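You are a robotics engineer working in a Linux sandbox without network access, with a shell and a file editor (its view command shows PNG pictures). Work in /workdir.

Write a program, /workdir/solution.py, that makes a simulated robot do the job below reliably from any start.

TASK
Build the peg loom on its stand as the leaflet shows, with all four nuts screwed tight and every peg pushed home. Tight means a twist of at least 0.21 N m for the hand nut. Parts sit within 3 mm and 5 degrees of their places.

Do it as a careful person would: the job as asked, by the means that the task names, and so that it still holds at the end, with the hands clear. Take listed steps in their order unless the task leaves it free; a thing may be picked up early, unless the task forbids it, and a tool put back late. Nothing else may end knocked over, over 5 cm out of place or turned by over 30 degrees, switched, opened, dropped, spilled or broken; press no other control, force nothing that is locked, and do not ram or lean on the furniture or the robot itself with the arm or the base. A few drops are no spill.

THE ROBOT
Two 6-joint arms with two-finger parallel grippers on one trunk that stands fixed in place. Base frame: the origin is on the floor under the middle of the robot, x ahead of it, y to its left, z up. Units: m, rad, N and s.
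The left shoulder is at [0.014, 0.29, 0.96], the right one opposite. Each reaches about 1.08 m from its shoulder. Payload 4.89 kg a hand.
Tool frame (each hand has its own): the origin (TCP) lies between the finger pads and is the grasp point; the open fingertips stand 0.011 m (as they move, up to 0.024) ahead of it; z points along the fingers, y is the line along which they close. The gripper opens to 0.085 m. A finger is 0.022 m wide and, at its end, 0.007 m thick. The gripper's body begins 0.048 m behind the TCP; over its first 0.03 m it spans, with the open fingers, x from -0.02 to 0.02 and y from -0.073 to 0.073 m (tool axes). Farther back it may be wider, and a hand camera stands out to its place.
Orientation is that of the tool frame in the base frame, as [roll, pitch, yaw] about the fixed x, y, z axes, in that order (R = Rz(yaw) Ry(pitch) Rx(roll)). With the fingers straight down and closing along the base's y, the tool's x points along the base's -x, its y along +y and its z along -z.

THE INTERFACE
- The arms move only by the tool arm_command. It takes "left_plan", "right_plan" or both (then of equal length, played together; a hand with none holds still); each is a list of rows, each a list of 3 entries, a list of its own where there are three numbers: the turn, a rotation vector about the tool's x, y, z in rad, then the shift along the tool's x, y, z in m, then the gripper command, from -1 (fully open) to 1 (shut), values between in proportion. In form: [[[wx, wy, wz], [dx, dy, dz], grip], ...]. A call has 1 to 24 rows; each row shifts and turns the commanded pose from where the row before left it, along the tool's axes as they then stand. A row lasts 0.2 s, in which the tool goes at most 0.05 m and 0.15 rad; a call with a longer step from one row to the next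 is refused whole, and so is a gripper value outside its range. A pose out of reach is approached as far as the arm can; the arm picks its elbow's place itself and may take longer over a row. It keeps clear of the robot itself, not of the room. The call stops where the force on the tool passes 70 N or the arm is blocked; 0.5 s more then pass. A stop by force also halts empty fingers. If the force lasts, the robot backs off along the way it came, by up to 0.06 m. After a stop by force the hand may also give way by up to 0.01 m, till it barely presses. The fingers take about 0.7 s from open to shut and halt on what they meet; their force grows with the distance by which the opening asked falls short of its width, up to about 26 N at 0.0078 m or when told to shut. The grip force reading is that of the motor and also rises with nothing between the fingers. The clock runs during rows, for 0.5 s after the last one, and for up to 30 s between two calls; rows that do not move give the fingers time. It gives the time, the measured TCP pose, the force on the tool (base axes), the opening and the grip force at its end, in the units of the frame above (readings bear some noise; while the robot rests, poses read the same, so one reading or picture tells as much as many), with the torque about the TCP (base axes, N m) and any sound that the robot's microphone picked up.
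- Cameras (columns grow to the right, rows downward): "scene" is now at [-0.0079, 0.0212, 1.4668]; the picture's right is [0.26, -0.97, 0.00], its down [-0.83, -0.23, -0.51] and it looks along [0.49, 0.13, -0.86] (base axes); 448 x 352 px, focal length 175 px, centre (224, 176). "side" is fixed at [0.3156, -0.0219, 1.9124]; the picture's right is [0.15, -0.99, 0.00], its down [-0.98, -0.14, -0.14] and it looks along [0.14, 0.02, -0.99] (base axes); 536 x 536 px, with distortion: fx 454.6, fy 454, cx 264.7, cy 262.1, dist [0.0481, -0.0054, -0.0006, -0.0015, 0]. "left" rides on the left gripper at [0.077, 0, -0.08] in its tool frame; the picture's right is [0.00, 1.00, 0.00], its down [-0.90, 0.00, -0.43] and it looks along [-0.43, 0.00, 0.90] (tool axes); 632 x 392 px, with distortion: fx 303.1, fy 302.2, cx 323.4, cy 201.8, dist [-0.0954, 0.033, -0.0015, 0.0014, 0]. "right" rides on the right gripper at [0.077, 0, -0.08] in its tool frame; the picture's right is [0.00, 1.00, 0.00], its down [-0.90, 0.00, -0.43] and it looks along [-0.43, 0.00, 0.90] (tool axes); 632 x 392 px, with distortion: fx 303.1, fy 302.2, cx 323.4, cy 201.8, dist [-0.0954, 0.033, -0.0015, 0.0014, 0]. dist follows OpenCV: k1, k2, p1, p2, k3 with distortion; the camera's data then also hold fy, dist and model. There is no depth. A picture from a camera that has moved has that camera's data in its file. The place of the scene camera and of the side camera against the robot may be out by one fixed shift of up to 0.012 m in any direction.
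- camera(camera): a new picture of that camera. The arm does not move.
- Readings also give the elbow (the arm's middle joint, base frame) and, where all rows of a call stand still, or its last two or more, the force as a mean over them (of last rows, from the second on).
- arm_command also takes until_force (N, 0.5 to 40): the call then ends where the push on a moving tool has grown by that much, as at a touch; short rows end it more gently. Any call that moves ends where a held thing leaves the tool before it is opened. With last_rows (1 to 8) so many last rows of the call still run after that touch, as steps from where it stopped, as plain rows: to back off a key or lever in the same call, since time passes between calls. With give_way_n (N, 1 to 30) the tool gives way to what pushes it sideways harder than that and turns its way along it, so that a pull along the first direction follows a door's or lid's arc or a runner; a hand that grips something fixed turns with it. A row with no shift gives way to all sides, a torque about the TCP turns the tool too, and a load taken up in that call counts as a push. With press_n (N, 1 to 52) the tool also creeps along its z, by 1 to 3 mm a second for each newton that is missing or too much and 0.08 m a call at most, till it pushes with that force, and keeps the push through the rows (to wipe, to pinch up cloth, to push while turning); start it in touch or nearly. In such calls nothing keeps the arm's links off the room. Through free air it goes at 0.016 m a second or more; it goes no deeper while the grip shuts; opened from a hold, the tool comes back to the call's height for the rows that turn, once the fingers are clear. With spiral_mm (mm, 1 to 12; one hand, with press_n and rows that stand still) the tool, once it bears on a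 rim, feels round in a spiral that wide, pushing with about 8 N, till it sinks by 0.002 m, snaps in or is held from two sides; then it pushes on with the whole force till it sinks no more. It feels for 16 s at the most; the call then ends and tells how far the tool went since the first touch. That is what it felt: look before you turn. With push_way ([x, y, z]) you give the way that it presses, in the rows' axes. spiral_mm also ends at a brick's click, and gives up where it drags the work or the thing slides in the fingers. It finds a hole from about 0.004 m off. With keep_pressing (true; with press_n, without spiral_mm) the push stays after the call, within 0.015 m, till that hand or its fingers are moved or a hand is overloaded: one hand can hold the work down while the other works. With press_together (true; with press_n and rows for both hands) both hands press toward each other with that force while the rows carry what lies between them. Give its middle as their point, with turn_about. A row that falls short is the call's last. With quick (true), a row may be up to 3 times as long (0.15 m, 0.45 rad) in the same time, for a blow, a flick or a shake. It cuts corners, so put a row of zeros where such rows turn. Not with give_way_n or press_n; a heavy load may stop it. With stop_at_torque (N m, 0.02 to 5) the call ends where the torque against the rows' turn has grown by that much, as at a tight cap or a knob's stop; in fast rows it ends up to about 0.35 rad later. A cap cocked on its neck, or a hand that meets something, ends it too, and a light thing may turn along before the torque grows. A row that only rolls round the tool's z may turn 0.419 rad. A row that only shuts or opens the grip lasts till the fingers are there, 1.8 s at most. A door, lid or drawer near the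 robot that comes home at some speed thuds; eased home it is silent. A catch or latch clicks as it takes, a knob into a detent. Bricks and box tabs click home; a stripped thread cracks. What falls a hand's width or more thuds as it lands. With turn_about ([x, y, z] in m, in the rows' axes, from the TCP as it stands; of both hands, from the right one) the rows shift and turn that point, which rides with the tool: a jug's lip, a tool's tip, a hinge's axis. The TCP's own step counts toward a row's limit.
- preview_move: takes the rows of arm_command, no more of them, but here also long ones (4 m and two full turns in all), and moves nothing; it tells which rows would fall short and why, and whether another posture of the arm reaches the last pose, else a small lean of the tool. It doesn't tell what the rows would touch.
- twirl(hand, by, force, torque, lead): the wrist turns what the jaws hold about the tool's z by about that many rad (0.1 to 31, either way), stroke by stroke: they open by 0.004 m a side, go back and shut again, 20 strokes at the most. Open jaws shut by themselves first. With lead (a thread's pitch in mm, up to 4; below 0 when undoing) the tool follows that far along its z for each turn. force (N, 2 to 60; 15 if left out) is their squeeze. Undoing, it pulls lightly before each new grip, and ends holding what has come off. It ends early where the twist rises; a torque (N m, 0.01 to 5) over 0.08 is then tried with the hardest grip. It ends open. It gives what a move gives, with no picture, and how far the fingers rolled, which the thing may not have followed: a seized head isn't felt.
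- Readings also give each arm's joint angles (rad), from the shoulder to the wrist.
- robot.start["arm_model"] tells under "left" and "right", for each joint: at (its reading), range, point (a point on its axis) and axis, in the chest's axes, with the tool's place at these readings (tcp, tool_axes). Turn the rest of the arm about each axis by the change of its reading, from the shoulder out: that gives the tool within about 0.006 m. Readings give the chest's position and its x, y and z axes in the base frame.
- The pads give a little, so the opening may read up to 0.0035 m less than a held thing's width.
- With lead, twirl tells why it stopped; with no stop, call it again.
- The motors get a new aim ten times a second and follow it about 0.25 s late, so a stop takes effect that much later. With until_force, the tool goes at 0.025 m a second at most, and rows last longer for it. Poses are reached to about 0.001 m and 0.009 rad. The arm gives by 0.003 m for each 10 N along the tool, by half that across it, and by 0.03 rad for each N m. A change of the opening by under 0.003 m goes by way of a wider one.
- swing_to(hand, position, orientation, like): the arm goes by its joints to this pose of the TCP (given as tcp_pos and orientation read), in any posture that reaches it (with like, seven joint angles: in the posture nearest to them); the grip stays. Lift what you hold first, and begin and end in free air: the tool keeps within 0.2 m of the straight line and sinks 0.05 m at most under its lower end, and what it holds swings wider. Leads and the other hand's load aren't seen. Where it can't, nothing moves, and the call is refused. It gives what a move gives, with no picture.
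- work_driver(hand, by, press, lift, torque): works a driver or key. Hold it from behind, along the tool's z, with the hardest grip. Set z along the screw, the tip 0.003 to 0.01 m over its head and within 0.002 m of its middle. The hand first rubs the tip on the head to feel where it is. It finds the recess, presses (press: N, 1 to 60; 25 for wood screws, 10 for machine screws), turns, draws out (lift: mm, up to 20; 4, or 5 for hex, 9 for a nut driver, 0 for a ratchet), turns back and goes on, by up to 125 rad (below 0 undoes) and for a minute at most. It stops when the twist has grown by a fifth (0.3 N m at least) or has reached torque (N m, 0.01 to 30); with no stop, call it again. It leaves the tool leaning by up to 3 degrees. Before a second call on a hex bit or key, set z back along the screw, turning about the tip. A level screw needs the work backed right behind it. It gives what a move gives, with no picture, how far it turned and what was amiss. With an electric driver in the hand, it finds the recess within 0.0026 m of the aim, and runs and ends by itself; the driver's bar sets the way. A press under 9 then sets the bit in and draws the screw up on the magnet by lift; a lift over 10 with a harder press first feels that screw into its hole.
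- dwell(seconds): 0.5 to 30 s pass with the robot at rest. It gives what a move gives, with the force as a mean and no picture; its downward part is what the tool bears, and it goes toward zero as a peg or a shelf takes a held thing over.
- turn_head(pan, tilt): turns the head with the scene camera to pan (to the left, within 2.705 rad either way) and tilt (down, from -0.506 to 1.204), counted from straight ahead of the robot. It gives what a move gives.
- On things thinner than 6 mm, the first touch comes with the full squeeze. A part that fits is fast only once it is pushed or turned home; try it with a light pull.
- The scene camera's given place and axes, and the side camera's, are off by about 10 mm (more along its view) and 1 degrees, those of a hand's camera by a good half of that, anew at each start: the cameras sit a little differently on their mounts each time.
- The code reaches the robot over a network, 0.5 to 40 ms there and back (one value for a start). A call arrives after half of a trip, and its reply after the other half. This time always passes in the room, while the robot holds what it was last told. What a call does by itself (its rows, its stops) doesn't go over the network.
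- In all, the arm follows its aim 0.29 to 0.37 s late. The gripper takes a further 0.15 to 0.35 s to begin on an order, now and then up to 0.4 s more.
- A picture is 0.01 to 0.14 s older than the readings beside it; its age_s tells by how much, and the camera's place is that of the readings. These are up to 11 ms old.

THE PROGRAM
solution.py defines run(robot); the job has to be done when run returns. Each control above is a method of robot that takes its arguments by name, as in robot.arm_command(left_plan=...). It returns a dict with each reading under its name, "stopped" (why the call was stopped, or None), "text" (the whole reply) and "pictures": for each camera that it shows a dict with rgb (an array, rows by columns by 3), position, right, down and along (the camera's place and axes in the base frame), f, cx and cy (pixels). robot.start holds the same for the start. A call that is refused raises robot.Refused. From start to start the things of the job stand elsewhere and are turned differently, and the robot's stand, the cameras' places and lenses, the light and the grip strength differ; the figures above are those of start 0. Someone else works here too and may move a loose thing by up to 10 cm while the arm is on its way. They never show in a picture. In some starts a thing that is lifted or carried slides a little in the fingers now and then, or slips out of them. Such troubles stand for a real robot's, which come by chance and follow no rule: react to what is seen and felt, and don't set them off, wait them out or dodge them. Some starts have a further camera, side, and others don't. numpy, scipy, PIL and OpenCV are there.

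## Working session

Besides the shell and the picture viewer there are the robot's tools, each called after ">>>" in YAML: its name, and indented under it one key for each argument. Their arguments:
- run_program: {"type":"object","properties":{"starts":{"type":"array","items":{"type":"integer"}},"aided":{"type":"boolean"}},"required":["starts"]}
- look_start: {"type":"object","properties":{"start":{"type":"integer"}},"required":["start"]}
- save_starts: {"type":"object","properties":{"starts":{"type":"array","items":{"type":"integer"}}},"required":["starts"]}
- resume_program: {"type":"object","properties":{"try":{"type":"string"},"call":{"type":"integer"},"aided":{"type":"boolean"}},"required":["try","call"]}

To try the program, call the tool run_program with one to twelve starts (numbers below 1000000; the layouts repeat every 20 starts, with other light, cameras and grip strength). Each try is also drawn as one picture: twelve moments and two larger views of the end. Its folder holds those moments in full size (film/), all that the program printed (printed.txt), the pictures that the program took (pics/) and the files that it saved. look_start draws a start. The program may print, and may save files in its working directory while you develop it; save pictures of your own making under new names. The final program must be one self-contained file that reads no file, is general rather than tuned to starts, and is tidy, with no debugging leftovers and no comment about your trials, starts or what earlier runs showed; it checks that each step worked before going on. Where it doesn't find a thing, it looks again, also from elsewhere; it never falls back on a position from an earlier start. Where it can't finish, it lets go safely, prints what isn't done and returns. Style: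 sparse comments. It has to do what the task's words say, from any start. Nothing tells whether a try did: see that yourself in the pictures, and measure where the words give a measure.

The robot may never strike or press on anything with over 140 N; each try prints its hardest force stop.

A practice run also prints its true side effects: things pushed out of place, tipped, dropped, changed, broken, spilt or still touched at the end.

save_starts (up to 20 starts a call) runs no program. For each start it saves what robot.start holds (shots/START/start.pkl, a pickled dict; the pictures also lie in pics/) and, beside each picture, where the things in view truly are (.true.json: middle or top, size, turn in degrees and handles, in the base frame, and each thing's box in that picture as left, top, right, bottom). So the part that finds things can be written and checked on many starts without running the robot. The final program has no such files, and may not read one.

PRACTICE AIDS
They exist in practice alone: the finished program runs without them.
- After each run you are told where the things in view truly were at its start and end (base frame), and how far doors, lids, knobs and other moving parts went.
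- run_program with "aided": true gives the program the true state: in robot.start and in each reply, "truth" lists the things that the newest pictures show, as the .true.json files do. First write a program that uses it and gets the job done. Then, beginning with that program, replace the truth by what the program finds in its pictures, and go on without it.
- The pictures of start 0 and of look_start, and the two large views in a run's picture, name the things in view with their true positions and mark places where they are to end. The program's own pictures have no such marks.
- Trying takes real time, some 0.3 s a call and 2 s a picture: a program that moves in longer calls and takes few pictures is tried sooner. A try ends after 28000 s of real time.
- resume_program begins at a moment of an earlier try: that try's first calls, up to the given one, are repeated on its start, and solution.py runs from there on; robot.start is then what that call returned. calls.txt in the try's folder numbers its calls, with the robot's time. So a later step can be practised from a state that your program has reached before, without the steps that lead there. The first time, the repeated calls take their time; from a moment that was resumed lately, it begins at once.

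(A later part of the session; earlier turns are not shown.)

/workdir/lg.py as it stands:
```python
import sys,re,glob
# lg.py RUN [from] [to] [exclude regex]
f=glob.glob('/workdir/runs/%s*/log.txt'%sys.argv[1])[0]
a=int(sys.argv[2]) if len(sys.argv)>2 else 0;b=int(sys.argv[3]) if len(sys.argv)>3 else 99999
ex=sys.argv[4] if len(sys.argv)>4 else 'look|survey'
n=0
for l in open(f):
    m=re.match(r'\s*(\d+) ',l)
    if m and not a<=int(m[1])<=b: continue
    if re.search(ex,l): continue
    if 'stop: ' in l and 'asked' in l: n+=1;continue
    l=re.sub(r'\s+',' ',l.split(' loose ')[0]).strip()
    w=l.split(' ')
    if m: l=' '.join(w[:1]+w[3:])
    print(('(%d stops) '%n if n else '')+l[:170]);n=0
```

```bash
cd /workdir; for s in 0 46 47 55 42 49; do tail -1 runs/033_start$s/log.txt; done; python lg.py 033_start46 130 9999 'look|survey|loom w|hold|above|guide' | head -230
```

```text
 515  980 1154 end
 954 1886 2978 end
1430 2259 3393 end
 405  896 1045 end
 339  638  868 end
1167 2060 3027 end
134 insert [ 0.06 -0.15 0.1 -1.7 1.3 9.6 ]
139 seated q0.86 m0.97 n267 [-1. 0.06 0. ]
139 install nut [ 82. 100.] built 4
139 take left nut at [460.15 -22.72 748.97] slack 0.014
146 width [0.]
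146 ! take the nut was not caught squarely
146 ! install the nut was not caught squarely
146 PRINT trying again: the nut was not caught squarely
146 free_hand
148 search
155 update
155 install nut [ 82. 100.] built 4
155 take left nut at [486.25 21.09 748.97] slack 0.014
162 width [30.9]
171 insert [-0.25 0.08 5.8 -2.3 -0.1 5.5 ]
172 first turn [-0.65 -0.52 5. 4.4 -0.6 0.1 4. ]
177 seated q0.84 m0.90 n68 [-0.17 -0.45 0. ]
177 tighten
177 take left nut at [655.7 274.24 811.69] slack 0.014
183 width [30.7]
184 stroke 0 [ 0. 0. 6.62 6.63 30.7 0.5 0. -0.9 ]
188 stroke 0 [ 0.7 0.5 5.52 5.58 30.7 5.23 -0.01 -1.3 ]
195 stroke 0 [ 0.2 0. 4.62 4.54 30.7 5.24 -0.02 -0.6 ]
202 stroke 0 [ 0.1 -0.1 3.92 3.5 31. 5.24 0.03 3. ]
207 stroke 0 [ 0. -0.1 2.62 2.46 30.7 5.24 0.04 -0.3 ]
211 stroke 0 [-0.4 -0.4 1.72 1.41 30.9 5.24 0.04 2.5 ]
216 stroke 0 [-0.4 -0.2 1.02 0.37 31.2 5.24 0. -0.5 ]
220 stroke 0 [ 0. 0. 0.02 0.16 30.9 1.07 -0.02 -0.6 ]
221 stroke 0 [ 0. 0. -0.08 0.08 30.9 0.39 0.09 5.8 ]
(1 stops) 222 stroke 1 [ 0. 0. -0.08 0.04 30.9 0.23 -0.23 0.2 ]
223 stroke 0 [ 0.1 0.1 -0.18 0.01 31.3 0.13 0.21 5.1 ]
(1 stops) 224 stroke 1 [ 0.1 0.1 -0.18 0.01 30.9 0.01 -0.37 -0.6 ]
225 stroke 0 [ 0.5 0.5 -0.88 0. 31.5 0.13 0.29 6.9 ]
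(1 stops) 226 stroke 1 [ 0.3 0.4 -1.08 0. 31.5 0.01 -0.18 0. ]
227 stroke 0 [ 1.2 0.6 -1.48 0. 31.8 0.14 0.19 6.7 ]
(1 stops) 228 stroke 1 [ 1.4 -0.1 -3.28 0. 30.7 0.27 -0.44 -0.4 ]
229 stroke 0 [ 1.9 -0.3 -3.58 0. 31.6 0.13 0.19 5.9 ]
230 stroke 0 [ 2.3 -1.2 -4.38 0. 31.8 0.4 0.22 6. ]
235 ! tighten the nut does not get tight
235 PRINT trying again: the nut does not get tight
235 free_hand
237 search
243 update
243 tighten
243 take left nut at [655.33 274.33 804.97] slack 0.014
250 width [31.]
(1 stops) 251 stroke 1 [ 0.1 0. 0. 0. 31.2 0.02 -0.28 1.7 ]
252 stroke 0 [ 0.2 0.5 -0.7 0. 32. 0.13 0.25 4.6 ]
(1 stops) 253 stroke 1 [ 0. 0.3 -1. 0. 32. 0.02 -0.21 0.6 ]
254 stroke 0 [ 0.8 0.6 -1.6 0. 32. 0.13 0.23 8.3 ]
(1 stops) 261 stroke 1 [-0.7 -0.3 -1. 0. 31.2 0.25 -0.11 1.8 ]
(1 stops) 262 stroke 1 [-0.8 -0.4 -1.2 0. 31.2 0.01 -0.12 1.2 ]
266 seated q0.91 m0.70 n68 [ 0.03 -0.51 0. ]
266 install nut [ 82. -100.] built 5
266 take left nut at [ 670.93 -115.31 748.97] slack 0.014
272 width [30.9]
284 insert [ 0.64 -0.57 7.03 0.6 -3.4 4.5 ]
285 first turn [ 0.44 -0.67 6.23 4.7 0.9 -2.5 3.8 ]
291 seated q0.77 m0.90 n68 [-0.18 0.16 0. ]
291 tighten
291 take left nut at [656.68 75.84 811.63] slack 0.014
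297 width [31.]
298 stroke 0 [ 0. 0. 6.56 6.57 31. 0.49 0.01 1.9 ]
302 stroke 0 [ 0.2 -0.2 5.36 5.52 30.9 5.24 -0.01 0.4 ]
306 stroke 0 [ 0.3 -0.7 3.66 4.48 30.7 5.24 0.06 -0.1 ]
311 stroke 0 [-1.1 -0.1 3.66 3.44 30.7 5.23 0.02 2.1 ]
316 stroke 0 [ 0. 0.3 2.96 2.4 30.8 5.24 0.02 2.2 ]
321 stroke 0 [ 0.1 0.3 2.16 1.35 31.1 5.25 0.02 3.2 ]
327 stroke 0 [-0.3 0.1 0.56 0.31 30.7 5.24 -0.02 0. ]
332 stroke 0 [-0.4 -0.2 0.06 0.16 30.8 0.77 0.02 -0.6 ]
333 stroke 0 [-0.4 -0.1 -0.14 0.08 30.8 0.38 0.09 6.3 ]
(1 stops) 334 stroke 1 [-0.5 0. -0.24 0.03 30.8 0.24 -0.25 -0.1 ]
335 stroke 0 [-0.5 0. -0.34 0.01 31.2 0.14 0.38 7.7 ]
(1 stops) 336 stroke 1 [-0.4 0. -0.34 0. 31.2 0.01 -0.3 1.7 ]
337 stroke 0 [-0.4 0. -0.84 0. 31.5 0.13 0.19 7.5 ]
338 stroke 0 [-0.1 0.2 -2.34 0. 31.1 0.39 0.23 5.6 ]
(1 stops) 339 stroke 1 [-0.2 0.2 -2.84 0. 30.6 0.02 -0.38 0.6 ]
340 stroke 0 [ 0.3 0.2 -3.84 0. 31.8 0.13 0.27 5.1 ]
341 stroke 0 [-0.1 -0.2 -4.94 0. 31.1 0.39 0.15 5. ]
345 ! tighten the nut does not get tight
345 PRINT trying again: the nut does not get tight
345 free_hand
347 search
353 update
353 tighten
353 take left nut at [656.14 75.33 804.97] slack 0.014
360 width [30.6]
(1 stops) 361 stroke 1 [-0.3 0.5 -0.1 0. 31.4 0.03 -0.27 1.7 ]
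362 stroke 0 [ 0.1 -0.2 -0.6 0. 31.7 0.13 0.2 5.5 ]
(1 stops) 363 stroke 1 [-0.1 -0.4 -0.6 0. 31.7 0.01 -0.2 0.5 ]
364 stroke 0 [ 0. -0.6 -1.4 0. 32.3 0.14 0.19 5.7 ]
(1 stops) 365 stroke 1 [-0.3 -0.9 -2.8 0. 30.5 0.23 -0.39 0.6 ]
366 stroke 0 [-0.5 -1.4 -3.6 0. 31.6 0.13 0.27 6.5 ]
(1 stops) 367 stroke 1 [-0.5 -1.4 -3.8 0. 31.6 0.01 -0.17 0.3 ]
368 stroke 0 [-0.8 -1.8 -4.6 0. 31.8 0.14 0.19 7.3 ]
369 stroke 0 [-1.6 -2. -4.7 0. 31.1 0.39 0.06 5.6 ]
(1 stops) 370 stroke 1 [-1.7 -1.5 -4.7 0. 30.8 0.24 -0.19 0.6 ]
371 stroke 0 [-2. -1.2 -4.7 0. 30.8 0.14 0.18 7.2 ]
(1 stops) 372 stroke 1 [-2.1 -1.2 -4.7 0. 30.8 0.02 -0.23 0.4 ]
374 ! tighten the nut does not get tight
374 PRINT trying again: the nut does not get tight
374 free_hand
376 search
382 update
382 tighten
382 take left nut at [657.25 75.31 804.97] slack 0.014
388 width [31.1]
(1 stops) 389 stroke 1 [-0.1 0. -0.1 0. 30.9 0.02 -0.28 0.9 ]
390 stroke 0 [ 0.3 0.2 -0.9 0. 31.5 0.13 0.3 6.1 ]
(1 stops) 391 stroke 1 [ 0.1 -0.1 -2.8 0. 30.8 0.39 0.01 1. ]
(1 stops) 392 stroke 1 [ 0.2 -0.1 -2.9 0. 31.2 0.01 -0.28 -0.3 ]
396 seated q0.89 m0.75 n68 [0.22 0.51 0. ]
396 install nut [-82. 100.] built 6
396 take left nut at [473.3 -74.82 748.97] slack 0.014
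402 width [30.8]
409 insert [-0.78 0.51 7.6 -1.3 0.8 5.1 ]
410 first turn [-1.38 -0.19 6.4 4.4 -3.7 -1. 4.1 ]
416 seated q0.86 m0.90 n68 [0.07 0.03 0. ]
416 tighten
416 take left nut at [489.21 272.69 811.69] slack 0.014
423 width [30.9]
427 stroke 0 [ 0.3 -0.3 5.72 5.68 30.6 5.24 0.02 -0.1 ]
431 stroke 0 [ 0.3 0. 4.12 4.64 30.7 5.23 0. -0.5 ]
435 stroke 0 [ 0.1 -0.1 3.22 3.6 30.8 5.24 0.03 3.1 ]
440 stroke 0 [ 0.5 -0.2 2.22 2.55 30.7 5.25 0.04 0.5 ]
445 stroke 0 [ 0.3 0. 1.22 1.51 30.9 5.23 0.05 3.1 ]
450 stroke 0 [ 0.3 0. 0.12 0.47 30.7 5.24 0. -0.5 ]
454 stroke 0 [ 0. -0.2 -0.08 0.16 30.9 1.56 -0.08 -0.1 ]
455 stroke 0 [ 0. -0.1 -0.18 0.08 30.9 0.39 0.07 4.1 ]
(1 stops) 456 stroke 1 [ 0. -0.1 -0.28 0.03 30.9 0.26 -0.14 1.6 ]
(1 stops) 457 stroke 1 [ 0.2 0. -0.28 0.01 31.1 0.12 0.03 1.5 ]
461 seated q0.75 m0.90 n68 [-0.28 0.01 0. ]
461 install nut [ -82. -100.] built 7
462 take left nut at [343.3 -92.4 748.97] slack 0.014
468 width [30.8]
476 insert [-0.63 0.05 6.72 -0.3 1.5 2.6 ]
477 first turn [-0.43 0.25 5.72 4.81 0. 1.1 3.2 ]
482 seated q0.81 m0.90 n68 [0.53 0.09 0. ]
482 tighten
482 take left nut at [493.28 71.51 811.61] slack 0.014
489 width [30.9]
493 stroke 0 [-0.3 -0.1 5.64 5.6 30.8 5.24 0.02 -0.1 ]
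498 stroke 0 [-0.2 -0.2 5.04 4.56 31. 5.23 0.03 1.1 ]
503 stroke 0 [-0.5 0.1 3.94 3.52 30.5 5.24 0.01 -0.3 ]
507 stroke 0 [-0.6 0. 2.44 2.48 30.8 5.24 0.01 2.7 ]
512 stroke 0 [-0.7 0. 1.54 1.44 30.7 5.23 -0.01 -0.4 ]
516 stroke 0 [-0.8 0.3 0.14 0.39 30.9 5.23 -0.04 1.1 ]
521 stroke 0 [-0.6 -0.4 0.84 0.16 30.8 1.18 -0.01 0.5 ]
522 stroke 0 [-0.7 -0.2 0.74 0.08 30.8 0.39 0.11 8.2 ]
(1 stops) 523 stroke 1 [-0.8 -0.1 0.74 0.04 30.8 0.22 -0.16 1.4 ]
524 stroke 0 [-0.7 0.1 0.64 0.01 31.3 0.13 0.26 6.2 ]
(1 stops) 525 stroke 1 [-0.6 0.1 0.54 0.01 31.3 0.01 -0.33 0. ]
526 stroke 0 [-0.4 0.1 0.14 0. 31.5 0.13 0.26 8.4 ]
(1 stops) 527 stroke 1 [-0.4 0.2 0.04 0. 31.5 0.01 -0.1 0.3 ]
528 stroke 0 [ 0.3 0.1 -0.56 0. 31.9 0.14 0.19 6.5 ]
(1 stops) 529 stroke 1 [ 0.5 -0.1 -2.26 0. 31. 0.31 -0.3 0.5 ]
531 ! tighten the nut does not get tight
531 PRINT trying again: the nut does not get tight
531 free_hand
533 search
539 update
539 tighten
539 take left nut at [492.96 71.7 804.97] slack 0.014
546 width [30.8]
(1 stops) 547 stroke 1 [ 0. 0.1 -0.2 0. 30.8 0.02 -0.32 -0.2 ]
548 stroke 0 [ 0.1 -0.1 -0.8 0. 31.9 0.13 0.29 6.7 ]
(1 stops) 549 stroke 1 [ 0.2 0.1 -1. 0. 31.9 0.02 -0.18 0. ]
550 stroke 0 [-0.1 -0.4 -1.5 0. 32.3 0.13 0.2 3.9 ]
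(1 stops) 551 stroke 1 [-0.2 -0.1 -3. 0. 30.5 0.22 -0.4 1. ]
552 stroke 0 [ 0.2 0.1 -3.5 0. 31.7 0.13 0.24 5.1 ]
(1 stops) 553 stroke 1 [ 0.1 0.1 -3.9 0. 31.7 0.01 -0.19 -0.9 ]
554 stroke 0 [ 0.6 0.2 -4.4 0. 32. 0.14 0.19 4.3 ]
(1 stops) 561 stroke 1 [-0.5 0.1 -0.5 0. 32.3 0.02 -0.31 0.4 ]
562 stroke 0 [-0.6 -0.5 -1. 0. 31.6 0.13 0.15 6.6 ]
(1 stops) 563 stroke 1 [-0.7 -0.1 -1.3 0. 31.1 0.09 -0.28 0.9 ]
564 stroke 0 [-0.9 -0.5 -1.7 0. 31.7 0.13 0.22 3.3 ]
565 stroke 0 [-1. -0.2 -3.9 0. 30.8 0.39 0.17 4.8 ]
568 ! tighten the nut does not get tight
568 PRINT trying again: the nut does not get tight
568 free_hand
570 search
576 update
576 tighten
576 take left nut at [491.57 72.15 804.97] slack 0.014
582 width [30.6]
(1 stops) 583 stroke 1 [ 0. 0.1 -0.1 0. 30.6 0.01 -0.22 1.7 ]
584 stroke 0 [ 0. -0.6 -0.4 0. 31.7 0.13 0.24 6.7 ]
(1 stops) 585 stroke 1 [ 0. -0.3 -0.8 0. 31.7 0.02 -0.18 1. ]
586 stroke 0 [-0.4 -1.1 -1.7 0. 31.9 0.14 0.17 6.2 ]
(1 stops) 587 stroke 1 [-0.8 -1. -3. 0. 31.2 0.24 -0.36 0.6 ]
588 stroke 0 [-1.1 -1.1 -3.5 0. 31.4 0.13 0.23 6.1 ]
(1 stops) 589 stroke 1 [-1.1 -1.2 -3.8 0. 31.4 0.02 -0.2 0. ]
590 stroke 0 [-1. -0.6 -4.3 0. 32. 0.13 0.21 7.2 ]
(1 stops) 591 stroke 1 [-1.1 -0.6 -4.3 0. 32. 0.01 -0.29 0.2 ]
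592 stroke 0 [-1.2 -0.1 -4. 0. 31.5 0.14 0.25 6. ]
(1 stops) 593 stroke 1 [-1.1 -0.1 -4. 0. 31.4 0.03 -0.4 0.4 ]
594 stroke 0 [-0.9 0.5 -4.1 0. 31.4 0.12 0.43 6.6 ]
(1 stops) 595 stroke 1 [-0.9 0.5 -4.1 0. 31.4 0. 0.09 3.5 ]
(1 stops) 596 stroke 1 [-1.1 0.5 -4.1 0. 31.4 0.01 -0.27 0.3 ]
600 seated q0.86 m0.90 n70 [0.71 0.26 0. ]
600 install rod [26. 0.] built 8
601 take left rod at [377.65 167.22 757.97] slack 0.014
610 width [12.2]
619 insert [ 0.01 0.25 0.13 -2.2 1.8 8. ]
624 seated q0.87 m0.50 n186 [-0.02 0.77 0. ]
624 install rod [-26. 0.] built 9
625 take left rod at [333.97 161.08 757.97] slack 0.014
632 width [12.]
641 insert [-0.02 0.64 -1.22 -1.9 -1.6 5.5 ]
647 seated q0.91 m0.50 n186 [-0.07 -0.23 0. ]
647 install peg [ 82. -62.] built 10
647 take left peg at [668.22 17.04 759.47] slack 0.014
653 width [12.9]
660 insert [ 0.6 -0.17 0.05 -2.3 0.7 10.1 ]
661 harder [ 0.6 -0.07 0.05 -1.2 -1.2 13.8 ]
672 PULL first 0.8:0.6 0.8:1.4 0.8:0.9 2.0:1.2 2.0:0.8 2.9:1.4 2.9:0.5 2.9:1.1
674 back -1.7000000000000348 [-2.4 -0.9 12.4]
685 PUSH 5 [-0.2 -0.1 20.6] [-1.8 0.5 6.9] 0.0003
686 PUSH 10 [-0.1 -0.1 20.5] [-2.7 0.3 10.5] 0.0003
687 PUSH 20 [-0.1 -0.2 20.4] [-5.8 1.8 20.8] 0.0003
688 PUSH 30 [ 0.1 -0.2 20.3] [-7.9 2.6 31.9] 0.0003
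689 PUSH 45 [ 0.2 -0.3 20.1] [-11.1 4.4 45.2] 0.0003
690 PUSH 5 [ 0.2 -0.2 20.6] [-0.8 0.6 5.4] 0.0003
696 regrip [ 0.3 -0.2 -0.6] [-0.3 0.3 6.2]
706 PULL second 0.0:0.9 1.1:0.6 1.1:0.8 1.1:0.8 2.0:0.6 2.0:1.7 2.9:1.2 2.9:1.4
708 back -1.5000000000000568 [-2.8 1.1 13.5]
714 seated q0.68 m0.50 n39 [-0.35 0.14 0. ]
714 install peg [ 82. -31.] built 11
714 take left peg at [632.48 14.39 759.47] slack 0.014
721 width [12.6]
```

```bash
cd /workdir; for r in 032_start0 032_start2; do grep -E "flats|undo|peaks|pressed|more|SEE|grip angle|twirl " runs/$r/log.txt | cut -c1-330; echo; done; for s in 47 49; do python lg.py 033_start$s 0 9999 'look|survey' | grep -E "stroke|tighten" | grep -vE "stroke 0 .* [45]\.[0-9]+ -?0\.[0-9]* " | cut -c1-90; done
```

```text
 229  500  804 near SEE stand 0.002 nut rel -0.074 q0.85
 238  516  816    grip angle to lobe -0.52
 317  596 1032 flats q -1.16..1.33 T 1 2 0 2 2 2 0 2 4 3 0 5 8 10 9 0 0 12 24 25 24 20 14 1 27 25 | sd 0.02 | w 32.0 32.0 32.0 32.0 32.0 32.0 32.0 31.5 30.8 31.3 31.9 31.6 31.2
 321  602 1043 after SEE stand -0.015 nut rel -0.460 q0.88
 326  610 1051    grip angle to lobe 0.52
 367  652 1157 undo q 1.47..1.11 T -15 -18 0 -8 -2 -2 -13 -22 -15 -9 | sd 0.05 | w 32.0 32.0 31.4 31.4 30.8
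 370  656 1164 undone SEE stand -0.008 nut rel 0.470 q0.89
 373  663 1170    grip angle to lobe 0.00
 446  735 1346 peaks q -1.15..0.21 T 6 14 17 29 27 29 22 20 15 6 14 29 23 20 21 13 1 7 | sd 0.04 | w 32.1 30.9 30.9 32.0 32.0 31.4 31.6 32.0 31.8
 449  740 1352 after SEE stand -0.059 nut rel -0.405 q0.91
 452  745 1356    grip angle to lobe 0.18
 490  875 1518 twirl {'by': 31, 'lead': 1.25, 'torque': 0.3} took 65 z 4.6 q 2.68 ['fingers rolled: 15.708', 'strokes: 6'] {'stopped': None, 'fingers rolled': 15.708, 'strokes': 6}
 491  929 1581 twirl {'by': 12, 'lead': 1.25, 'torque': 0.3} took 54 z 2.1 q 2.10 ['fingers rolled: 12.008', 'strokes: 5'] {'stopped': None, 'fingers rolled': 12.008, 'strokes': 5}
 494  933 1586 twirl.3 SEE stand -0.061 nut rel 0.284 q0.80
 500  943 1593    grip angle to lobe -0.52
 501  968 1632 twirl {'by': 3, 'lead': 1.25, 'torque': 0.3} took 25 z -0.7 q 1.84 ['fingers rolled: 3.002', 'strokes: 3'] {'stopped': None, 'fingers rolled': 3.002, 'strokes': 3}
 504  972 1636 twirl.3 again SEE stand -0.067 nut rel 0.165 q0.84
 508  979 1641    grip angle to lobe 0.52
 509 1004 1675 twirl {'by': 3, 'lead': 1.25, 'torque': 0.45} took 26 z -1.9 q 2.34 ['fingers rolled: 2.339', 'strokes: 3', 'stopped: the twist at the wrist rose to the torque asked for'] {'stopped': 'the twist at the wrist rose to the torque asked for', 'fingers rolled': 2.339, 'strokes': 3}
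 512 1008 1679 twirl.45 SEE stand -0.062 nut rel -0.115 q0.86
 515 1014 1683    grip angle to lobe 0.52
 556 1055 1777 undo q 2.58..2.21 T -3 -5 -4 -5 1 1 -13 -11 -10 -8 | sd 0.06 | w 32.0 31.6 31.6 30.8 30.8
 559 1059 1783 undone SEE stand -0.071 nut rel -0.254 q0.82
 561 1063 1786    grip angle to lobe 0.26
 629 1207 1979 near SEE stand -0.066 nut rel 0.385 q0.82
 633 1216 1985    grip angle to lobe 0.52
 674 1260 2075 pressed q -1.71..0.57 T 3 2 4 4 6 6 8 13 11 8 18 32 42 18 21 22 22 53 36 26 | sd 0.00 | w 31.9 31.9 31.9 31.9 31.5 30.7 31.3 32.1 31.0 31.6
 677 1265 2082 after SEE stand -0.069 nut rel -0.386 q0.91
 681 1272 2087    grip angle to lobe 0.52
 722 1312 2154 undo q 0.51..0.15 T -8 -14 2 12 9 11 6 -12 -15 -27 | sd 0.09 | w 32.2 31.5 31.3 31.0 31.4
 725 1316 2158 undone SEE stand -0.063 nut rel -0.448 q0.91
 729 1323 2162    grip angle to lobe 0.19
 796 1495 2392 twirl {'by': 31, 'lead': 1.25, 'torque': 0.25} took 65 z 4.4 q 2.61 ['fingers rolled: 15.533', 'strokes: 6'] {'stopped': None, 'fingers rolled': 15.533, 'strokes': 6}
 797 1548 2491 twirl {'by': 12, 'lead': 1.25, 'torque': 0.25} took 53 z 2.6 q 2.05 ['fingers rolled: 12.008', 'strokes: 5'] {'stopped': None, 'fingers rolled': 12.008, 'strokes': 5}
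 800 1551 2497 twirl.25 SEE stand -0.063 nut rel -0.291 q0.84
 802 1556 2500    grip angle to lobe 0.52
 851 1604 2644 more q 2.33..2.78 T 2 3 1 4 2 5 4 2 2 2 2 2 | sd 0.02 | w 32.0 32.0 32.0 32.0 32.0 32.0
 854 1608 2650 after SEE stand -0.058 nut rel 0.182 q0.77
 857 1613 2655    grip angle to lobe -0.51

 239  486  797 near SEE stand 1.616 nut rel 0.214 q0.87
 244  495  805    grip angle to lobe -0.52
 323  570 1005 flats q -1.32..1.18 T 2 3 4 2 4 5 7 14 8 4 21 12 3 14 22 25 0 12 25 25 22 20 26 18 12 4 | sd 0.03 | w 32.0 32.0 32.0 32.0 31.5 30.9 31.4 31.9 31.5 30.6 31.2 31.4 31.4
 327  576 1019 after SEE stand 1.616 nut rel 0.359 q0.43
 330  584 1026    grip angle to lobe -0.52
 371  622 1138 undo q 0.78..0.41 T 8 -6 -20 -20 -15 -20 -14 -12 -16 2 | sd 0.07 | w 30.9 30.5 31.0 31.0 31.0
 374  625 1146 undone SEE stand 1.408 nut rel 0.067 q0.89
 378  635 1155    grip angle to lobe -0.00
 451  702 1319 peaks q -1.82..-0.45 T 8 4 16 22 18 22 19 23 17 8 2 -5 22 24 19 5 14 3 | sd 0.05 | w 32.2 31.4 31.2 31.7 32.0 31.8 30.8 31.7 32.4
 454  706 1325 after SEE stand 1.339 nut rel 0.256 q0.90
 459  714 1333    grip angle to lobe 0.13
 498  847 1505 twirl {'by': 31, 'lead': 1.25, 'torque': 0.3} took 64 z 4.6 q 2.60 ['fingers rolled: 15.533', 'strokes: 6'] {'stopped': None, 'fingers rolled': 15.533, 'strokes': 6}
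 499  899 1573 twirl {'by': 12, 'lead': 1.25, 'torque': 0.3} took 52 z 3.4 q 2.05 ['fingers rolled: 12.008', 'strokes: 5'] {'stopped': None, 'fingers rolled': 12.008, 'strokes': 5}
 502  902 1578 twirl.3 SEE stand 1.338 nut rel 0.076 q0.83
 504  906 1581    grip angle to lobe 0.52
 505  931 1614 twirl {'by': 3, 'lead': 1.25, 'torque': 0.3} took 25 z 0.2 q 1.63 ['fingers rolled: 3.002', 'strokes: 3'] {'stopped': None, 'fingers rolled': 3.002, 'strokes': 3}
 508  935 1618 twirl.3 again SEE stand 1.340 nut rel -0.060 q0.85
 512  941 1623    grip angle to lobe 0.52
 513  975 1676 twirl {'by': 3, 'lead': 1.25, 'torque': 0.45} took 34 z 1.2 q 1.47 ['fingers rolled: 2.182', 'strokes: 4', 'stopped: the twist at the wrist rose to the torque asked for'] {'stopped': 'the twist at the wrist rose to the torque asked for', 'fingers rolled': 2.182, 'strokes': 4}
 516  978 1680 twirl.45 SEE stand 1.337 nut rel 0.498 q0.85
 519  984 1683    grip angle to lobe 0.52
 560 1021 1764 undo q 1.12..0.76 T -7 -6 -6 -3 3 -5 -12 -15 -12 -18 | sd 0.05 | w 32.2 31.6 31.3 30.9 30.9
 563 1025 1769 undone SEE stand 1.345 nut rel 0.389 q0.80
 567 1031 1774    grip angle to lobe 0.24
 640 1170 1966 near SEE stand 1.345 nut rel 0.343 q0.75
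 644 1178 1972    grip angle to lobe -0.52
 685 1220 2062 pressed q -1.35..0.93 T 3 2 2 2 2 5 6 10 6 1 26 24 22 13 10 23 45 36 24 16 | sd 0.00 | w 32.2 32.2 32.2 32.2 31.5 31.0 31.6 31.7 31.4 32.1
 688 1224 2067 after SEE stand 1.340 nut rel -0.511 q0.89
 691 1229 2071    grip angle to lobe 0.52
 732 1266 2136 undo q 0.77..0.42 T -9 -2 -4 -3 3 -2 -14 -17 -11 -16 | sd 0.10 | w 31.9 31.8 31.1 30.7 31.2
 735 1270 2141 undone SEE stand 1.325 nut rel 0.423 q0.87
 741 1279 2146    grip angle to lobe 0.22
 817 1493 2450 twirl {'by': 31, 'lead': 1.25, 'torque': 0.25} took 64 z 5.2 q 2.57 ['fingers rolled: 15.533', 'strokes: 6'] {'stopped': None, 'fingers rolled': 15.533, 'strokes': 6}
 818 1546 2541 twirl {'by': 12, 'lead': 1.25, 'torque': 0.25} took 53 z 3.8 q 2.00 ['fingers rolled: 12.008', 'strokes: 5'] {'stopped': None, 'fingers rolled': 12.008, 'strokes': 5}
 821 1549 2546 twirl.25 SEE stand 1.327 nut rel -0.472 q0.88
 824 1555 2551    grip angle to lobe -0.52
 873 1599 2687 more q 2.03..2.48 T 1 4 1 0 -4 3 4 4 1 2 0 0 | sd 0.02 | w 32.1 32.1 32.1 32.1 32.1 32.1
 876 1603 2693 after SEE stand 1.328 nut rel 0.010 q0.89
 879 1608 2698    grip angle to lobe -0.52

185 tighten
237 stroke 0 [-0.2 -0.7 0.28 0.16 30.7 1.87 -0.03 0.6 ]
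238 stroke 0 [-0.2 -0.6 0.18 0.08 30.7 0.39 0.07 8.3 ]
(1 stops) 239 stroke 1 [-0.3 -0.5 0.08 0.03 30.7 0.25 -0.27 0.3 ]
240 stroke 0 [-0.2 -0.5 -0.02 0.01 30.7 0.13 0.36 6.3 ]
(1 stops) 241 stroke 1 [-0.2 -0.4 -0.02 0. 30.7 0.02 -0.44 1.5 ]
242 stroke 0 [ 0. -0.4 -0.12 0. 31.1 0.13 0.53 4.8 ]
(1 stops) 243 stroke 1 [ 0.1 -0.4 -0.22 0. 30.7 0.02 -0.4 1.8 ]
(1 stops) 244 stroke 1 [ 0.4 -0.6 -0.22 0. 31.2 0.08 -0.34 1.1 ]
301 tighten
312 stroke 0 [-0.1 0.2 6.54 6.53 31.1 0.6 0. -0.3 ]
362 stroke 0 [ 0. 0.1 0.54 0.16 31. 0.57 0.04 4.4 ]
363 stroke 0 [ 0.2 0.1 0.54 0.08 31. 0.39 0.09 7.1 ]
(1 stops) 364 stroke 1 [ 0.3 0.3 0.64 0.03 31. 0.26 -0.23 2. ]
365 stroke 0 [ 0.4 0.2 0.54 0. 31. 0.13 0.31 3.2 ]
(1 stops) 366 stroke 1 [ 0.4 0.2 0.54 0. 31. 0.02 -0.36 -0.4 ]
367 stroke 0 [ 0.6 0.3 0.44 0. 31.1 0.13 0.37 3.5 ]
(1 stops) 368 stroke 1 [ 0.5 0.3 0.44 0. 31.1 0.02 -0.33 0.6 ]
(1 stops) 369 stroke 1 [ 0.6 0.3 0.34 0. 31.1 0.04 -0.17 1.7 ]
399 tighten
460 stroke 0 [ 0.1 -0.2 0.41 0.16 30.7 0.98 0.04 3. ]
461 stroke 0 [ 0.3 -0.3 0.21 0.08 30.7 0.39 0.11 6.4 ]
(1 stops) 462 stroke 1 [ 0.3 -0.4 0.11 0.04 30.7 0.21 -0.17 0.5 ]
463 stroke 0 [ 0.3 -0.5 0.01 0.01 30.7 0.13 0.21 7. ]
(1 stops) 464 stroke 1 [ 0.3 -0.5 0.01 0.01 30.7 0.03 -0.41 0.7 ]
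465 stroke 0 [ 0.4 -0.4 -0.19 0. 31.2 0.12 0.17 6.3 ]
(1 stops) 466 stroke 1 [ 0.5 -0.4 -0.19 0. 31.2 0.01 -0.25 0.6 ]
(1 stops) 467 stroke 1 [ 0.5 -0.4 -0.19 0. 31.2 0.03 -0.34 0.6 ]
499 tighten
551 stroke 0 [-0.1 -0.9 0.86 0.16 30.8 1.28 0.01 -0.4 ]
552 stroke 0 [-0.6 -0.8 0.26 0.08 30.8 0.39 0.1 5.7 ]
(1 stops) 553 stroke 1 [-0.6 -0.6 0.16 0.04 30.8 0.23 -0.24 3.4 ]
554 stroke 0 [-0.7 -0.5 0.06 0.01 30.8 0.13 0.3 5.5 ]
(1 stops) 555 stroke 1 [-0.5 -0.5 0.06 0. 30.8 0.04 -0.5 -0.2 ]
556 stroke 0 [-0.3 -0.5 -0.14 0. 30.8 0.12 0.15 5. ]
(1 stops) 557 stroke 1 [-0.2 -0.4 -0.24 0. 30.8 0.02 -0.39 0.5 ]
(1 stops) 558 stroke 1 [-0.1 -0.4 -0.44 0. 30.8 0.04 -0.3 0.1 ]
176 tighten
219 stroke 0 [ 0.4 -0.1 0.54 0.16 30.8 1.67 -0.02 1.4 ]
220 stroke 0 [ 0.6 -0.2 0.64 0.08 30.8 0.38 0.1 4.8 ]
(1 stops) 221 stroke 1 [ 0.6 -0.1 0.54 0.03 30.8 0.25 -0.21 0.7 ]
222 stroke 0 [ 0.7 -0.1 0.44 0.01 30.8 0.14 0.29 8.2 ]
(1 stops) 223 stroke 1 [ 0.8 -0.1 0.44 0. 30.8 0.02 -0.42 -0.2 ]
224 stroke 0 [ 1. -0.1 0.24 0. 31.2 0.12 0.45 6. ]
(1 stops) 225 stroke 1 [ 1.1 -0.1 0.24 0. 31.2 0. -0.11 0.6 ]
(1 stops) 226 stroke 1 [ 1. -0.1 -0.16 0. 31.2 0.04 -0.32 1. ]
259 tighten
267 stroke 0 [ 0. 0. 6.66 6.57 30.6 0.5 -0.04 0.2 ]
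301 stroke 0 [ 0. -0.1 0.06 0.16 30.9 0.8 0.05 0.1 ]
302 stroke 0 [ 0.1 -0.1 -0.04 0.08 30.9 0.39 0.05 5.2 ]
(1 stops) 303 stroke 1 [ 0.2 -0.1 -0.04 0.03 30.9 0.25 -0.33 -0.6 ]
304 stroke 0 [ 0.3 -0.2 -0.14 0. 30.9 0.13 0.35 7. ]
(1 stops) 305 stroke 1 [ 0.3 -0.1 -0.14 0. 30.9 0. 0.04 2. ]
(1 stops) 306 stroke 1 [ 0.2 -0.1 -0.24 0. 30.9 0.02 -0.41 0.9 ]
331 tighten
376 stroke 0 [-0.2 -0.3 -0.04 0.16 30.8 1.76 0. -0.7 ]
377 stroke 0 [-0.2 -0.3 -0.04 0.08 30.8 0.38 0.03 4.8 ]
(1 stops) 378 stroke 1 [-0.2 -0.2 -0.14 0.03 30.8 0.28 -0.03 0.9 ]
(1 stops) 379 stroke 1 [-0.2 -0.2 -0.14 0.02 30.8 0.03 -0.33 -0.7 ]
408 tighten
455 stroke 0 [-0.2 0.3 0.25 0.16 30.8 1.16 -0.03 -1.8 ]
456 stroke 0 [-0.1 0.2 0.15 0.08 30.8 0.39 0.07 3.5 ]
(1 stops) 457 stroke 1 [-0.1 0.2 0.05 0.03 30.8 0.24 -0.22 -2.2 ]
458 stroke 0 [-0.3 0.2 -0.05 0.01 30.8 0.14 0.29 4.1 ]
(1 stops) 459 stroke 1 [-0.3 0.3 -0.05 0.01 30.8 0. 0.16 0.7 ]
(1 stops) 460 stroke 1 [-0.5 0.4 -0.15 0. 30.8 0.02 -0.42 -0.5 ]
```

```bash
cd /workdir; python lg.py 033_start0 100 330 'look|survey|loom w|hold|above|guide' | cut -c1-120; echo ======; python lg.py 033_start55 70 200 'look|survey|loom w|hold|above|guide' | cut -c1-120;  echo ======; python lg.py 033_start42 130 230 'look|survey|loom w|above|guide' | cut -c1-120
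```

```text
104 width [28.1]
106 stop: stopped in row 8 (left hand): the held thing left the tool; the commanded pose is now the measured one {}
106 sound: ['heard: thud']
106 ! install the bar has slipped out
106 PRINT trying again: the bar has slipped out
106 free_hand
108 search
114 update
114 install bar [82. 0.] built 2
114 take left bar at [451.84 495.55 748.61] slack 0.014
122 width [27.9]
133 insert [ 0.65 -0.33 -0.04 -1.2 0. 6.3 ]
139 seated q0.90 m0.97 n264 [-0.26 -1.2 0. ]
139 install bar [-82. 0.] built 3
139 relay
191 rescue
199 rough width [17.9 18. ]
201 set_down
(1 stops) 208 search
216 update
221 astray [ 1. 437.44 385.51 753.12]
221 install bar [-82. 0.] built 3
221 rescue
228 rough width [17.8 28. ]
230 set_down
(1 stops) 237 search
245 update
250 astray [ 1. 449.56 386.06 756.1 ]
250 install bar [-82. 0.] built 3
250 rescue
258 rough width [18. 28.]
260 set_down
(1 stops) 268 search
276 update
281 astray [ 1. 439.03 387.13 750.75]
281 install bar [-82. 0.] built 3
281 rescue
289 rough width [17.8 28. ]
291 set_down
(1 stops) 297 search
305 update
310 astray [ 1. 441.99 384.83 748.44]
310 install bar [-82. 0.] built 3
310 rescue
315 rough width [18.1 28. ]
317 set_down
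(1 stops) 324 search
======
71 width [25.7]
79 insert [ 0.07 0.46 1.05 -3.1 1.2 6.3 ]
85 seated q0.96 m0.95 n191 [-0.47 -0.29 0. ]
85 install rail [ 0. -100.] built 1
85 relay
93 rescue
100 rough width [18. 18.]
102 set_down
(1 stops) 110 search
116 update
116 install rail [ 0. -100.] built 1
116 relay
122 rescue
130 rough width [17.9 18. ]
132 set_down
(1 stops) 139 search
145 update
145 install rail [ 0. -100.] built 1
145 relay
151 rescue
157 rough width [18. 18.]
159 set_down
(1 stops) 167 search
173 update
173 install rail [ 0. -100.] built 1
173 relay
177 rescue
184 rough width [18. 18.]
186 set_down
(1 stops) 193 search
199 update
199 install rail [ 0. -100.] built 1
199 relay
======
(1 stops) 130 ! take the fingers met something beside the bar
130 ! install the fingers met something beside the bar
130 PRINT trying again: the fingers met something beside the bar
130 free_hand
132 search
140 update
140 install bar [-82. 0.] built 3
141 take left bar at [363.86 584.91 748.5 ] slack 0.014
149 width [27.8]
153 hold q0.56 m0.90 n186 [ 0.7 0. -0.35 -0.28]
158 insert [-0.02 0.48 0.35 -1.2 0.7 7.6 ]
164 seated q0.91 m0.97 n262 [-0.42 0.88 0. ]
164 install nut [ 82. 100.] built 4
165 take left nut at [530.14 41.65 748.5 ] slack 0.014
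171 width [30.8]
174 stop: stopped in row 9 (left hand): the held thing left the tool; the commanded pose is now the measured one {}
174 sound: ['heard: thud']
174 ! install the nut has slipped out
174 PRINT trying again: the nut has slipped out
174 free_hand
176 search
182 update
182 install nut [ 82. 100.] built 4
184 take left nut at [383.46 79.11 748.5 ] slack 0.014
186 ! take the nut is not where it was
186 ! install the nut is not where it was
186 PRINT trying again: the nut is not where it was
186 free_hand
188 search
197 update
197 install nut [ 82. 100.] built 4
199 take left nut at [383.44 79.11 748.5 ] slack 0.014
201 ! take the nut is not where it was
201 ! install the nut is not where it was
201 PRINT trying again: the nut is not where it was
201 free_hand
203 search
212 update
212 install nut [ 82. 100.] built 4
214 take left nut at [383.3 78.99 748.5 ] slack 0.014
216 ! take the nut is not where it was
216 ! install the nut is not where it was
216 PRINT trying again: the nut is not where it was
216 free_hand
218 search
227 update
227 install nut [ 82. 100.] built 4
229 take left nut at [383.49 79.1 748.5 ] slack 0.014
```

```bash
cd /workdir; python lg.py 033_start47 1080 1250 'look|survey|loom w|hold|above|guide' | cut -c1-120; echo ======; python lg.py 033_start49 800 950 'look|survey|loom w|hold|above|guide' | cut -c1-120; grep -h "audit" runs/033_start46/log.txt
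```

```text
1081 search
1090 update
1090 install peg [-82. 62.] built 19
1090 relay
1110 rescue
1122 rough width [12.5 13. ]
1124 set_down
(1 stops) 1131 search
1140 update
1140 install peg [-82. 62.] built 19
1140 relay
1160 rescue
1167 rough width [12.9 13. ]
1169 set_down
(1 stops) 1177 search
1186 update
1186 install peg [-82. 62.] built 19
1186 relay
1206 rescue
1223 rough width [12.6 13. ]
1225 set_down
(1 stops) 1233 search
1242 update
1242 install peg [-82. 62.] built 19
1242 relay
======
803 update
803 install peg [-82. 62.] built 19
803 relay
811 rescue
816 rough width [12.6 13. ]
818 set_down
(1 stops) 824 search
832 update
832 install peg [-82. 62.] built 19
832 relay
840 rescue
848 rough width [13. 13.]
850 set_down
(1 stops) 856 search
864 update
864 install peg [-82. 62.] built 19
864 relay
872 rescue
879 rough width [12.8 13. ]
881 set_down
(1 stops) 888 search
896 update
896 install peg [-82. 62.] built 19
896 relay
908 rescue
914 rough width [12.8 13. ]
916 set_down
(1 stops) 923 search
931 update
931 install peg [-82. 62.] built 19
931 relay
943 rescue
 945 1856 2952 audit 
 953 1879 2972    audit rod q0.87 m0.50 n511 [ 0.18  1.02 -0.  ]
 953 1879 2972    audit rod q0.90 m0.50 n519 [-0.07  0.05  0.36]
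 953 1879 2972    audit peg q0.68 m0.50 n63 [-0.42  0.84  0.23]
 953 1879 2973    audit peg q0.66 m0.50 n78 [-0.5   0.34  0.59]
 953 1879 2973    audit peg q0.67 m0.50 n64 [-0.48  0.75  1.05]
 953 1879 2973    audit peg q0.67 m0.50 n71 [-0.45  0.4   1.22]
 953 1879 2973    audit peg q0.71 m0.50 n92 [-0.25  0.5   0.52]
 953 1879 2973    audit peg q0.77 m0.50 n69 [0.07 0.   0.06]
 953 1879 2973    audit peg q0.76 m0.50 n63 [ 0.18  0.   -0.72]
 953 1879 2974    audit peg q0.78 m0.50 n68 [-0.35  0.36  0.  ]
 953 1879 2974    audit peg q0.78 m0.50 n69 [-0.36  0.05 -0.07]
 953 1879 2974    audit peg q0.74 m0.50 n68 [-0.28  0.21  0.22]
```

```bash
cd /workdir; python lg.py 033_start0 60 108 'look|survey|loom w|above|guide' | cut -c1-150; python lg.py 033_start55 30 72 'look|survey|loom w|above|guide' | cut -c1-150; grep -n "def relay" -A32 src_bak1/e_build.py | head -80; cat dev.py t8.py; sed -n 100,108p runs/033_start0/calls.txt | cut -c1-200
```

```text
65 insert [ 0.73 0.23 0.44 -0.9 -0.6 7.7 ]
71 seated q0.95 m0.95 n203 [0.88 0.32 0. ]
71 install rail [ 0. -100.] built 1
71 take left rail at [506.35 426.29 748.61] slack 0.014
79 width [26.]
82 hold q0.53 m0.88 n213 [ 0.38 0. -0.23 0.8 ]
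89 insert [ 0.33 -0.03 -0. -2.8 1.9 8. ]
96 seated q0.93 m0.95 n205 [0.36 0.17 0. ]
96 install bar [82. 0.] built 2
96 take left bar at [443.79 354.5 748.61] slack 0.014
104 width [28.1]
106 stop: stopped in row 8 (left hand): the held thing left the tool; the commanded pose is now the measured one {}
106 sound: ['heard: thud']
106 ! install the bar has slipped out
106 PRINT trying again: the bar has slipped out
106 free_hand
108 search
45 update
45 install rail [ 0. 100.] built 0
45 take left rail at [790.96 244.48 748.94] slack 0.014
53 width [26.1]
55 stop: stopped in row 8 (left hand): the held thing left the tool; the commanded pose is now the measured one {}
55 ! install the rail has slipped out
55 PRINT trying again: the rail has slipped out
55 free_hand
57 search
63 update
63 install rail [ 0. 100.] built 0
63 take left rail at [882.62 318.59 748.94] slack 0.014
71 width [25.7]
232:    def relay(self, part, turns):
233-        """Moves a part to a free place on the table, in one of these orientations; False if that can't be done."""
234-        spots = self.bench.spots(part, turns)
235-        targets = spots[:4] + spots[4:400:20]
236-        way = targets and self.plan(part, targets)
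237-        if way:
238-            self.take(part, *way)
239-            self.lift()
240-            self.set_down(targets)
241-        return bool(way)
242-
243-    def set_upright(self, part):
244-        if not self.relay(part, [np.eye(3)]) and not self.relay(part, [turn(a * Z) @ part.T[:3, :3] for a in np.arange(4) * np.pi / 4]):
245-            raise Trouble(f'the {part.shape.name} can not be set upright')
246-
247-    # Assembling
248-
249-    def check_hold(self, view):
250-        """Takes a slide of the part between the pads into account."""
251-        arm = self.arm
252-        if not self.holding():
253-            raise Trouble(f'the {arm.load.shape.name} has slipped out')
254-        freedoms = np.array([[*Z, 0, 0, 0], [*arm.R[:, 0], 0, 0, 0], [0, 0, 0, *arm.R[:, 1]]])[:3 if arm.load.shape in (RAIL, BAR) else 1]
255-        fits = [best_fit(Thing(arm.load.shape, shifted(arm.load.T, -drop * Z)), [view], [], freedoms, 0.003) for drop in (0, 0.004, 0.008)]
256-        fit = max(fits, key=lambda f: f.score + 0.05 * (f is fits[0]))
257-        self.note('hold', fit, np.r_[arm.R.T @ (fit.p - arm.load.p), rotvec(fit.T[:3, :3] @ arm.load.T[:3, :3].T) @ arm.R[:, 1]])
258-        if fit.good:
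259-            arm.load.T, arm.hold = fit.T, inverse(arm.T) @ pose(fit.p, fit.T[:3, :3] if arm.load.shape.long else arm.load.T[:3, :3])
260-
261-    def aim(self, seat):
262-        """Measures the loom and the held part from above; gives the hand pose that seats the part."""
263-        arm, bench, part = self.arm, self.bench, self.arm.load
264-        options = self.places(part.shape, [(0, bench.stand.T @ seat)], arm.hold)
import sys,glob,pickle,importlib,os,time
src=''.join(open(f).read() for f in sorted(glob.glob('/workdir/src/*.py')))
open('/workdir/full.py','w').write(src)
from full import *
import full
from mont import mont
np.set_printoptions(precision=4,suppress=True,linewidth=170)
DIRS=sorted(glob.glob('/workdir/runs/01[89]_start*'))
class FA:
    def __init__(s,side): s.side=side;s.mount=np.zeros(6);s.load=None;s.tone=np.array([-0.12,-0.13])
def load(d,mounts=True):
    D=pickle.load(open(d+'/data.pkl','rb'));A={s:FA(s) for s in('left','right')};V=[]
    if mounts and os.path.exists(d+'/m.pkl'):
        m=pickle.load(open(d+'/m.pkl','rb'))
        for s in A:A[s].mount=m[s]
    for l in D['log']:
        a=A[l['side']];a.T=l['T'];a.width=l['width'];v=View(l['pic'],a);v.tag=l['tag'];v.side=l['side'];V.append(v)
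    return V,D['truth'],A
def bgr(v): return v.rgb[:,:,::-1].astype(np.uint8).copy()
SH={s.name:s for s in (STAND,BLOCK,BAR,RAIL,ROD,NUT,PEG,LEAFLET,RACK)}
def known(d): return [Thing(SH[n],T) for n,T in pickle.load(open(d+'/k.pkl','rb'))]
def draw(fits,v,k=2,gain=1,crop=None):
    im=cv2.resize(bgr(v),None,fx=k,fy=k,interpolation=cv2.INTER_CUBIC);U=[]
    for f in fits:
        for e in f.edges:
            if e.view is not v: continue
            uv=v.project(apply(f.T,e.points));U.append(uv)
            for p,q,h,w in zip(uv,e.found,e.hit,e.weight):
                P=tuple(int(c) for c in ((p+0.5)*k-0.5)*16);Q=tuple(int(c) for c in ((p+(q-p)*gain+0.5)*k-0.5)*16)
                if gain>1 and w>0.3: cv2.line(im,P,Q,(255,0,255),1,cv2.LINE_AA,4)
                cv2.circle(im,P,16,(255,0,0) if h else (0,0,255),-1,cv2.LINE_AA,4)
    if crop:
        c=(v.project(fits[0].p)*k).astype(int);im=cv2.getRectSubPix(im,(crop,crop),tuple(map(float,c)))
    return im
def plot(b,W,res=0.0025):
    m=Map(W,b.stand.p+[0,0.1,0],0.55,res,b.table+0.01)
    im=sum(v.sample(v.rgb,uv)*ok[...,None] for v,uv,ok in zip(W,m.uv,m.valid))/np.maximum(m.valid.sum(0),1)[...,None]
    im=im[:,:,::-1].astype(np.uint8).copy();px=lambda P:((np.asarray(P)[:,:2]-m.points[0,0,:2])/res).round().astype(np.int32)
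    for t in b.things:
        for s in t.shape.solids: cv2.polylines(im,[cv2.convexHull(px(apply(t.T,s.corners)))],True,(0,0,255) if t in b.loose and t.upright else (255,0,255) if t in b.loose else (255,0,0),1)
    for p in px(b.clutter): cv2.circle(im,tuple(map(int,p)),0,(0,255,255))
    if b.border is not None: cv2.polylines(im,[px(b.border[:,0])],True,(0,255,255),1)
    return im.transpose(1,0,2)[::-1,::-1].copy()
def rv(run,n):
    "view, things, load of a logged run"
    d=pickle.load(open(glob.glob('/workdir/runs/%s*/view_%04d.pkl'%(run,n))[0],'rb'))
    a=FA(d['side']);a.T=d['T'];a.width=d['width'];a.mount=d['mount'];a.tone=d['tone']
    pic=dict(d['pic']);pic['rgb']=cv2.imdecode(pic['rgb'],1)
    v=View(pic,a);v.truth=d['truth']
    things=[Thing(SH[s],T) for s,T in d['things'] or []]
    ld=d['load'] and min((t for t in things if t.shape.name==d['load'][0]),key=lambda t:norm(t.p-d['load'][1][:3,3]))
    return v,things,ld
def views_of(run): return [int(f[-8:-4]) for f in sorted(glob.glob('/workdir/runs/%s*/view_*.pkl'%run))]
from dev import *
ims=[]
for run,n in [a.split(':') for a in sys.argv[1:]]:
    n=min(views_of(run),key=lambda k:abs(k-int(n)))
    v,things,ld=rv(run,n)
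    im=bgr(v)
    for t in things:
        if t.shape is LEAFLET: continue
        for s in t.shape.solids:
            c=apply(t.T,s.corners)
            if ((c-v.p)@v.T[:3,2]).min()>0.02: cv2.polylines(im,[cv2.convexHull(v.project(c).round().astype(np.int32))],True,(0,0,255) if t is ld else (255,0,0),1)
    cv2.putText(im,'%s %d'%(run,n),(5,15),0,0.5,(0,255,255))
    ims.append(im)
while len(ims)%2: ims.append(ims[0]*0)
cv2.imwrite('v/a.png',np.vstack([np.hstack(ims[i:i+2]) for i in range(0,len(ims),2)]))
100 249.0 s arm_command
101 251.1 s arm_command
102 252.8 s arm_command
103 254.2 s arm_command
104 255.9 s arm_command
105 257.6 s arm_command
106 259.7 s arm_command
107 261.4 s arm_command
108 263.5 s arm_command
```

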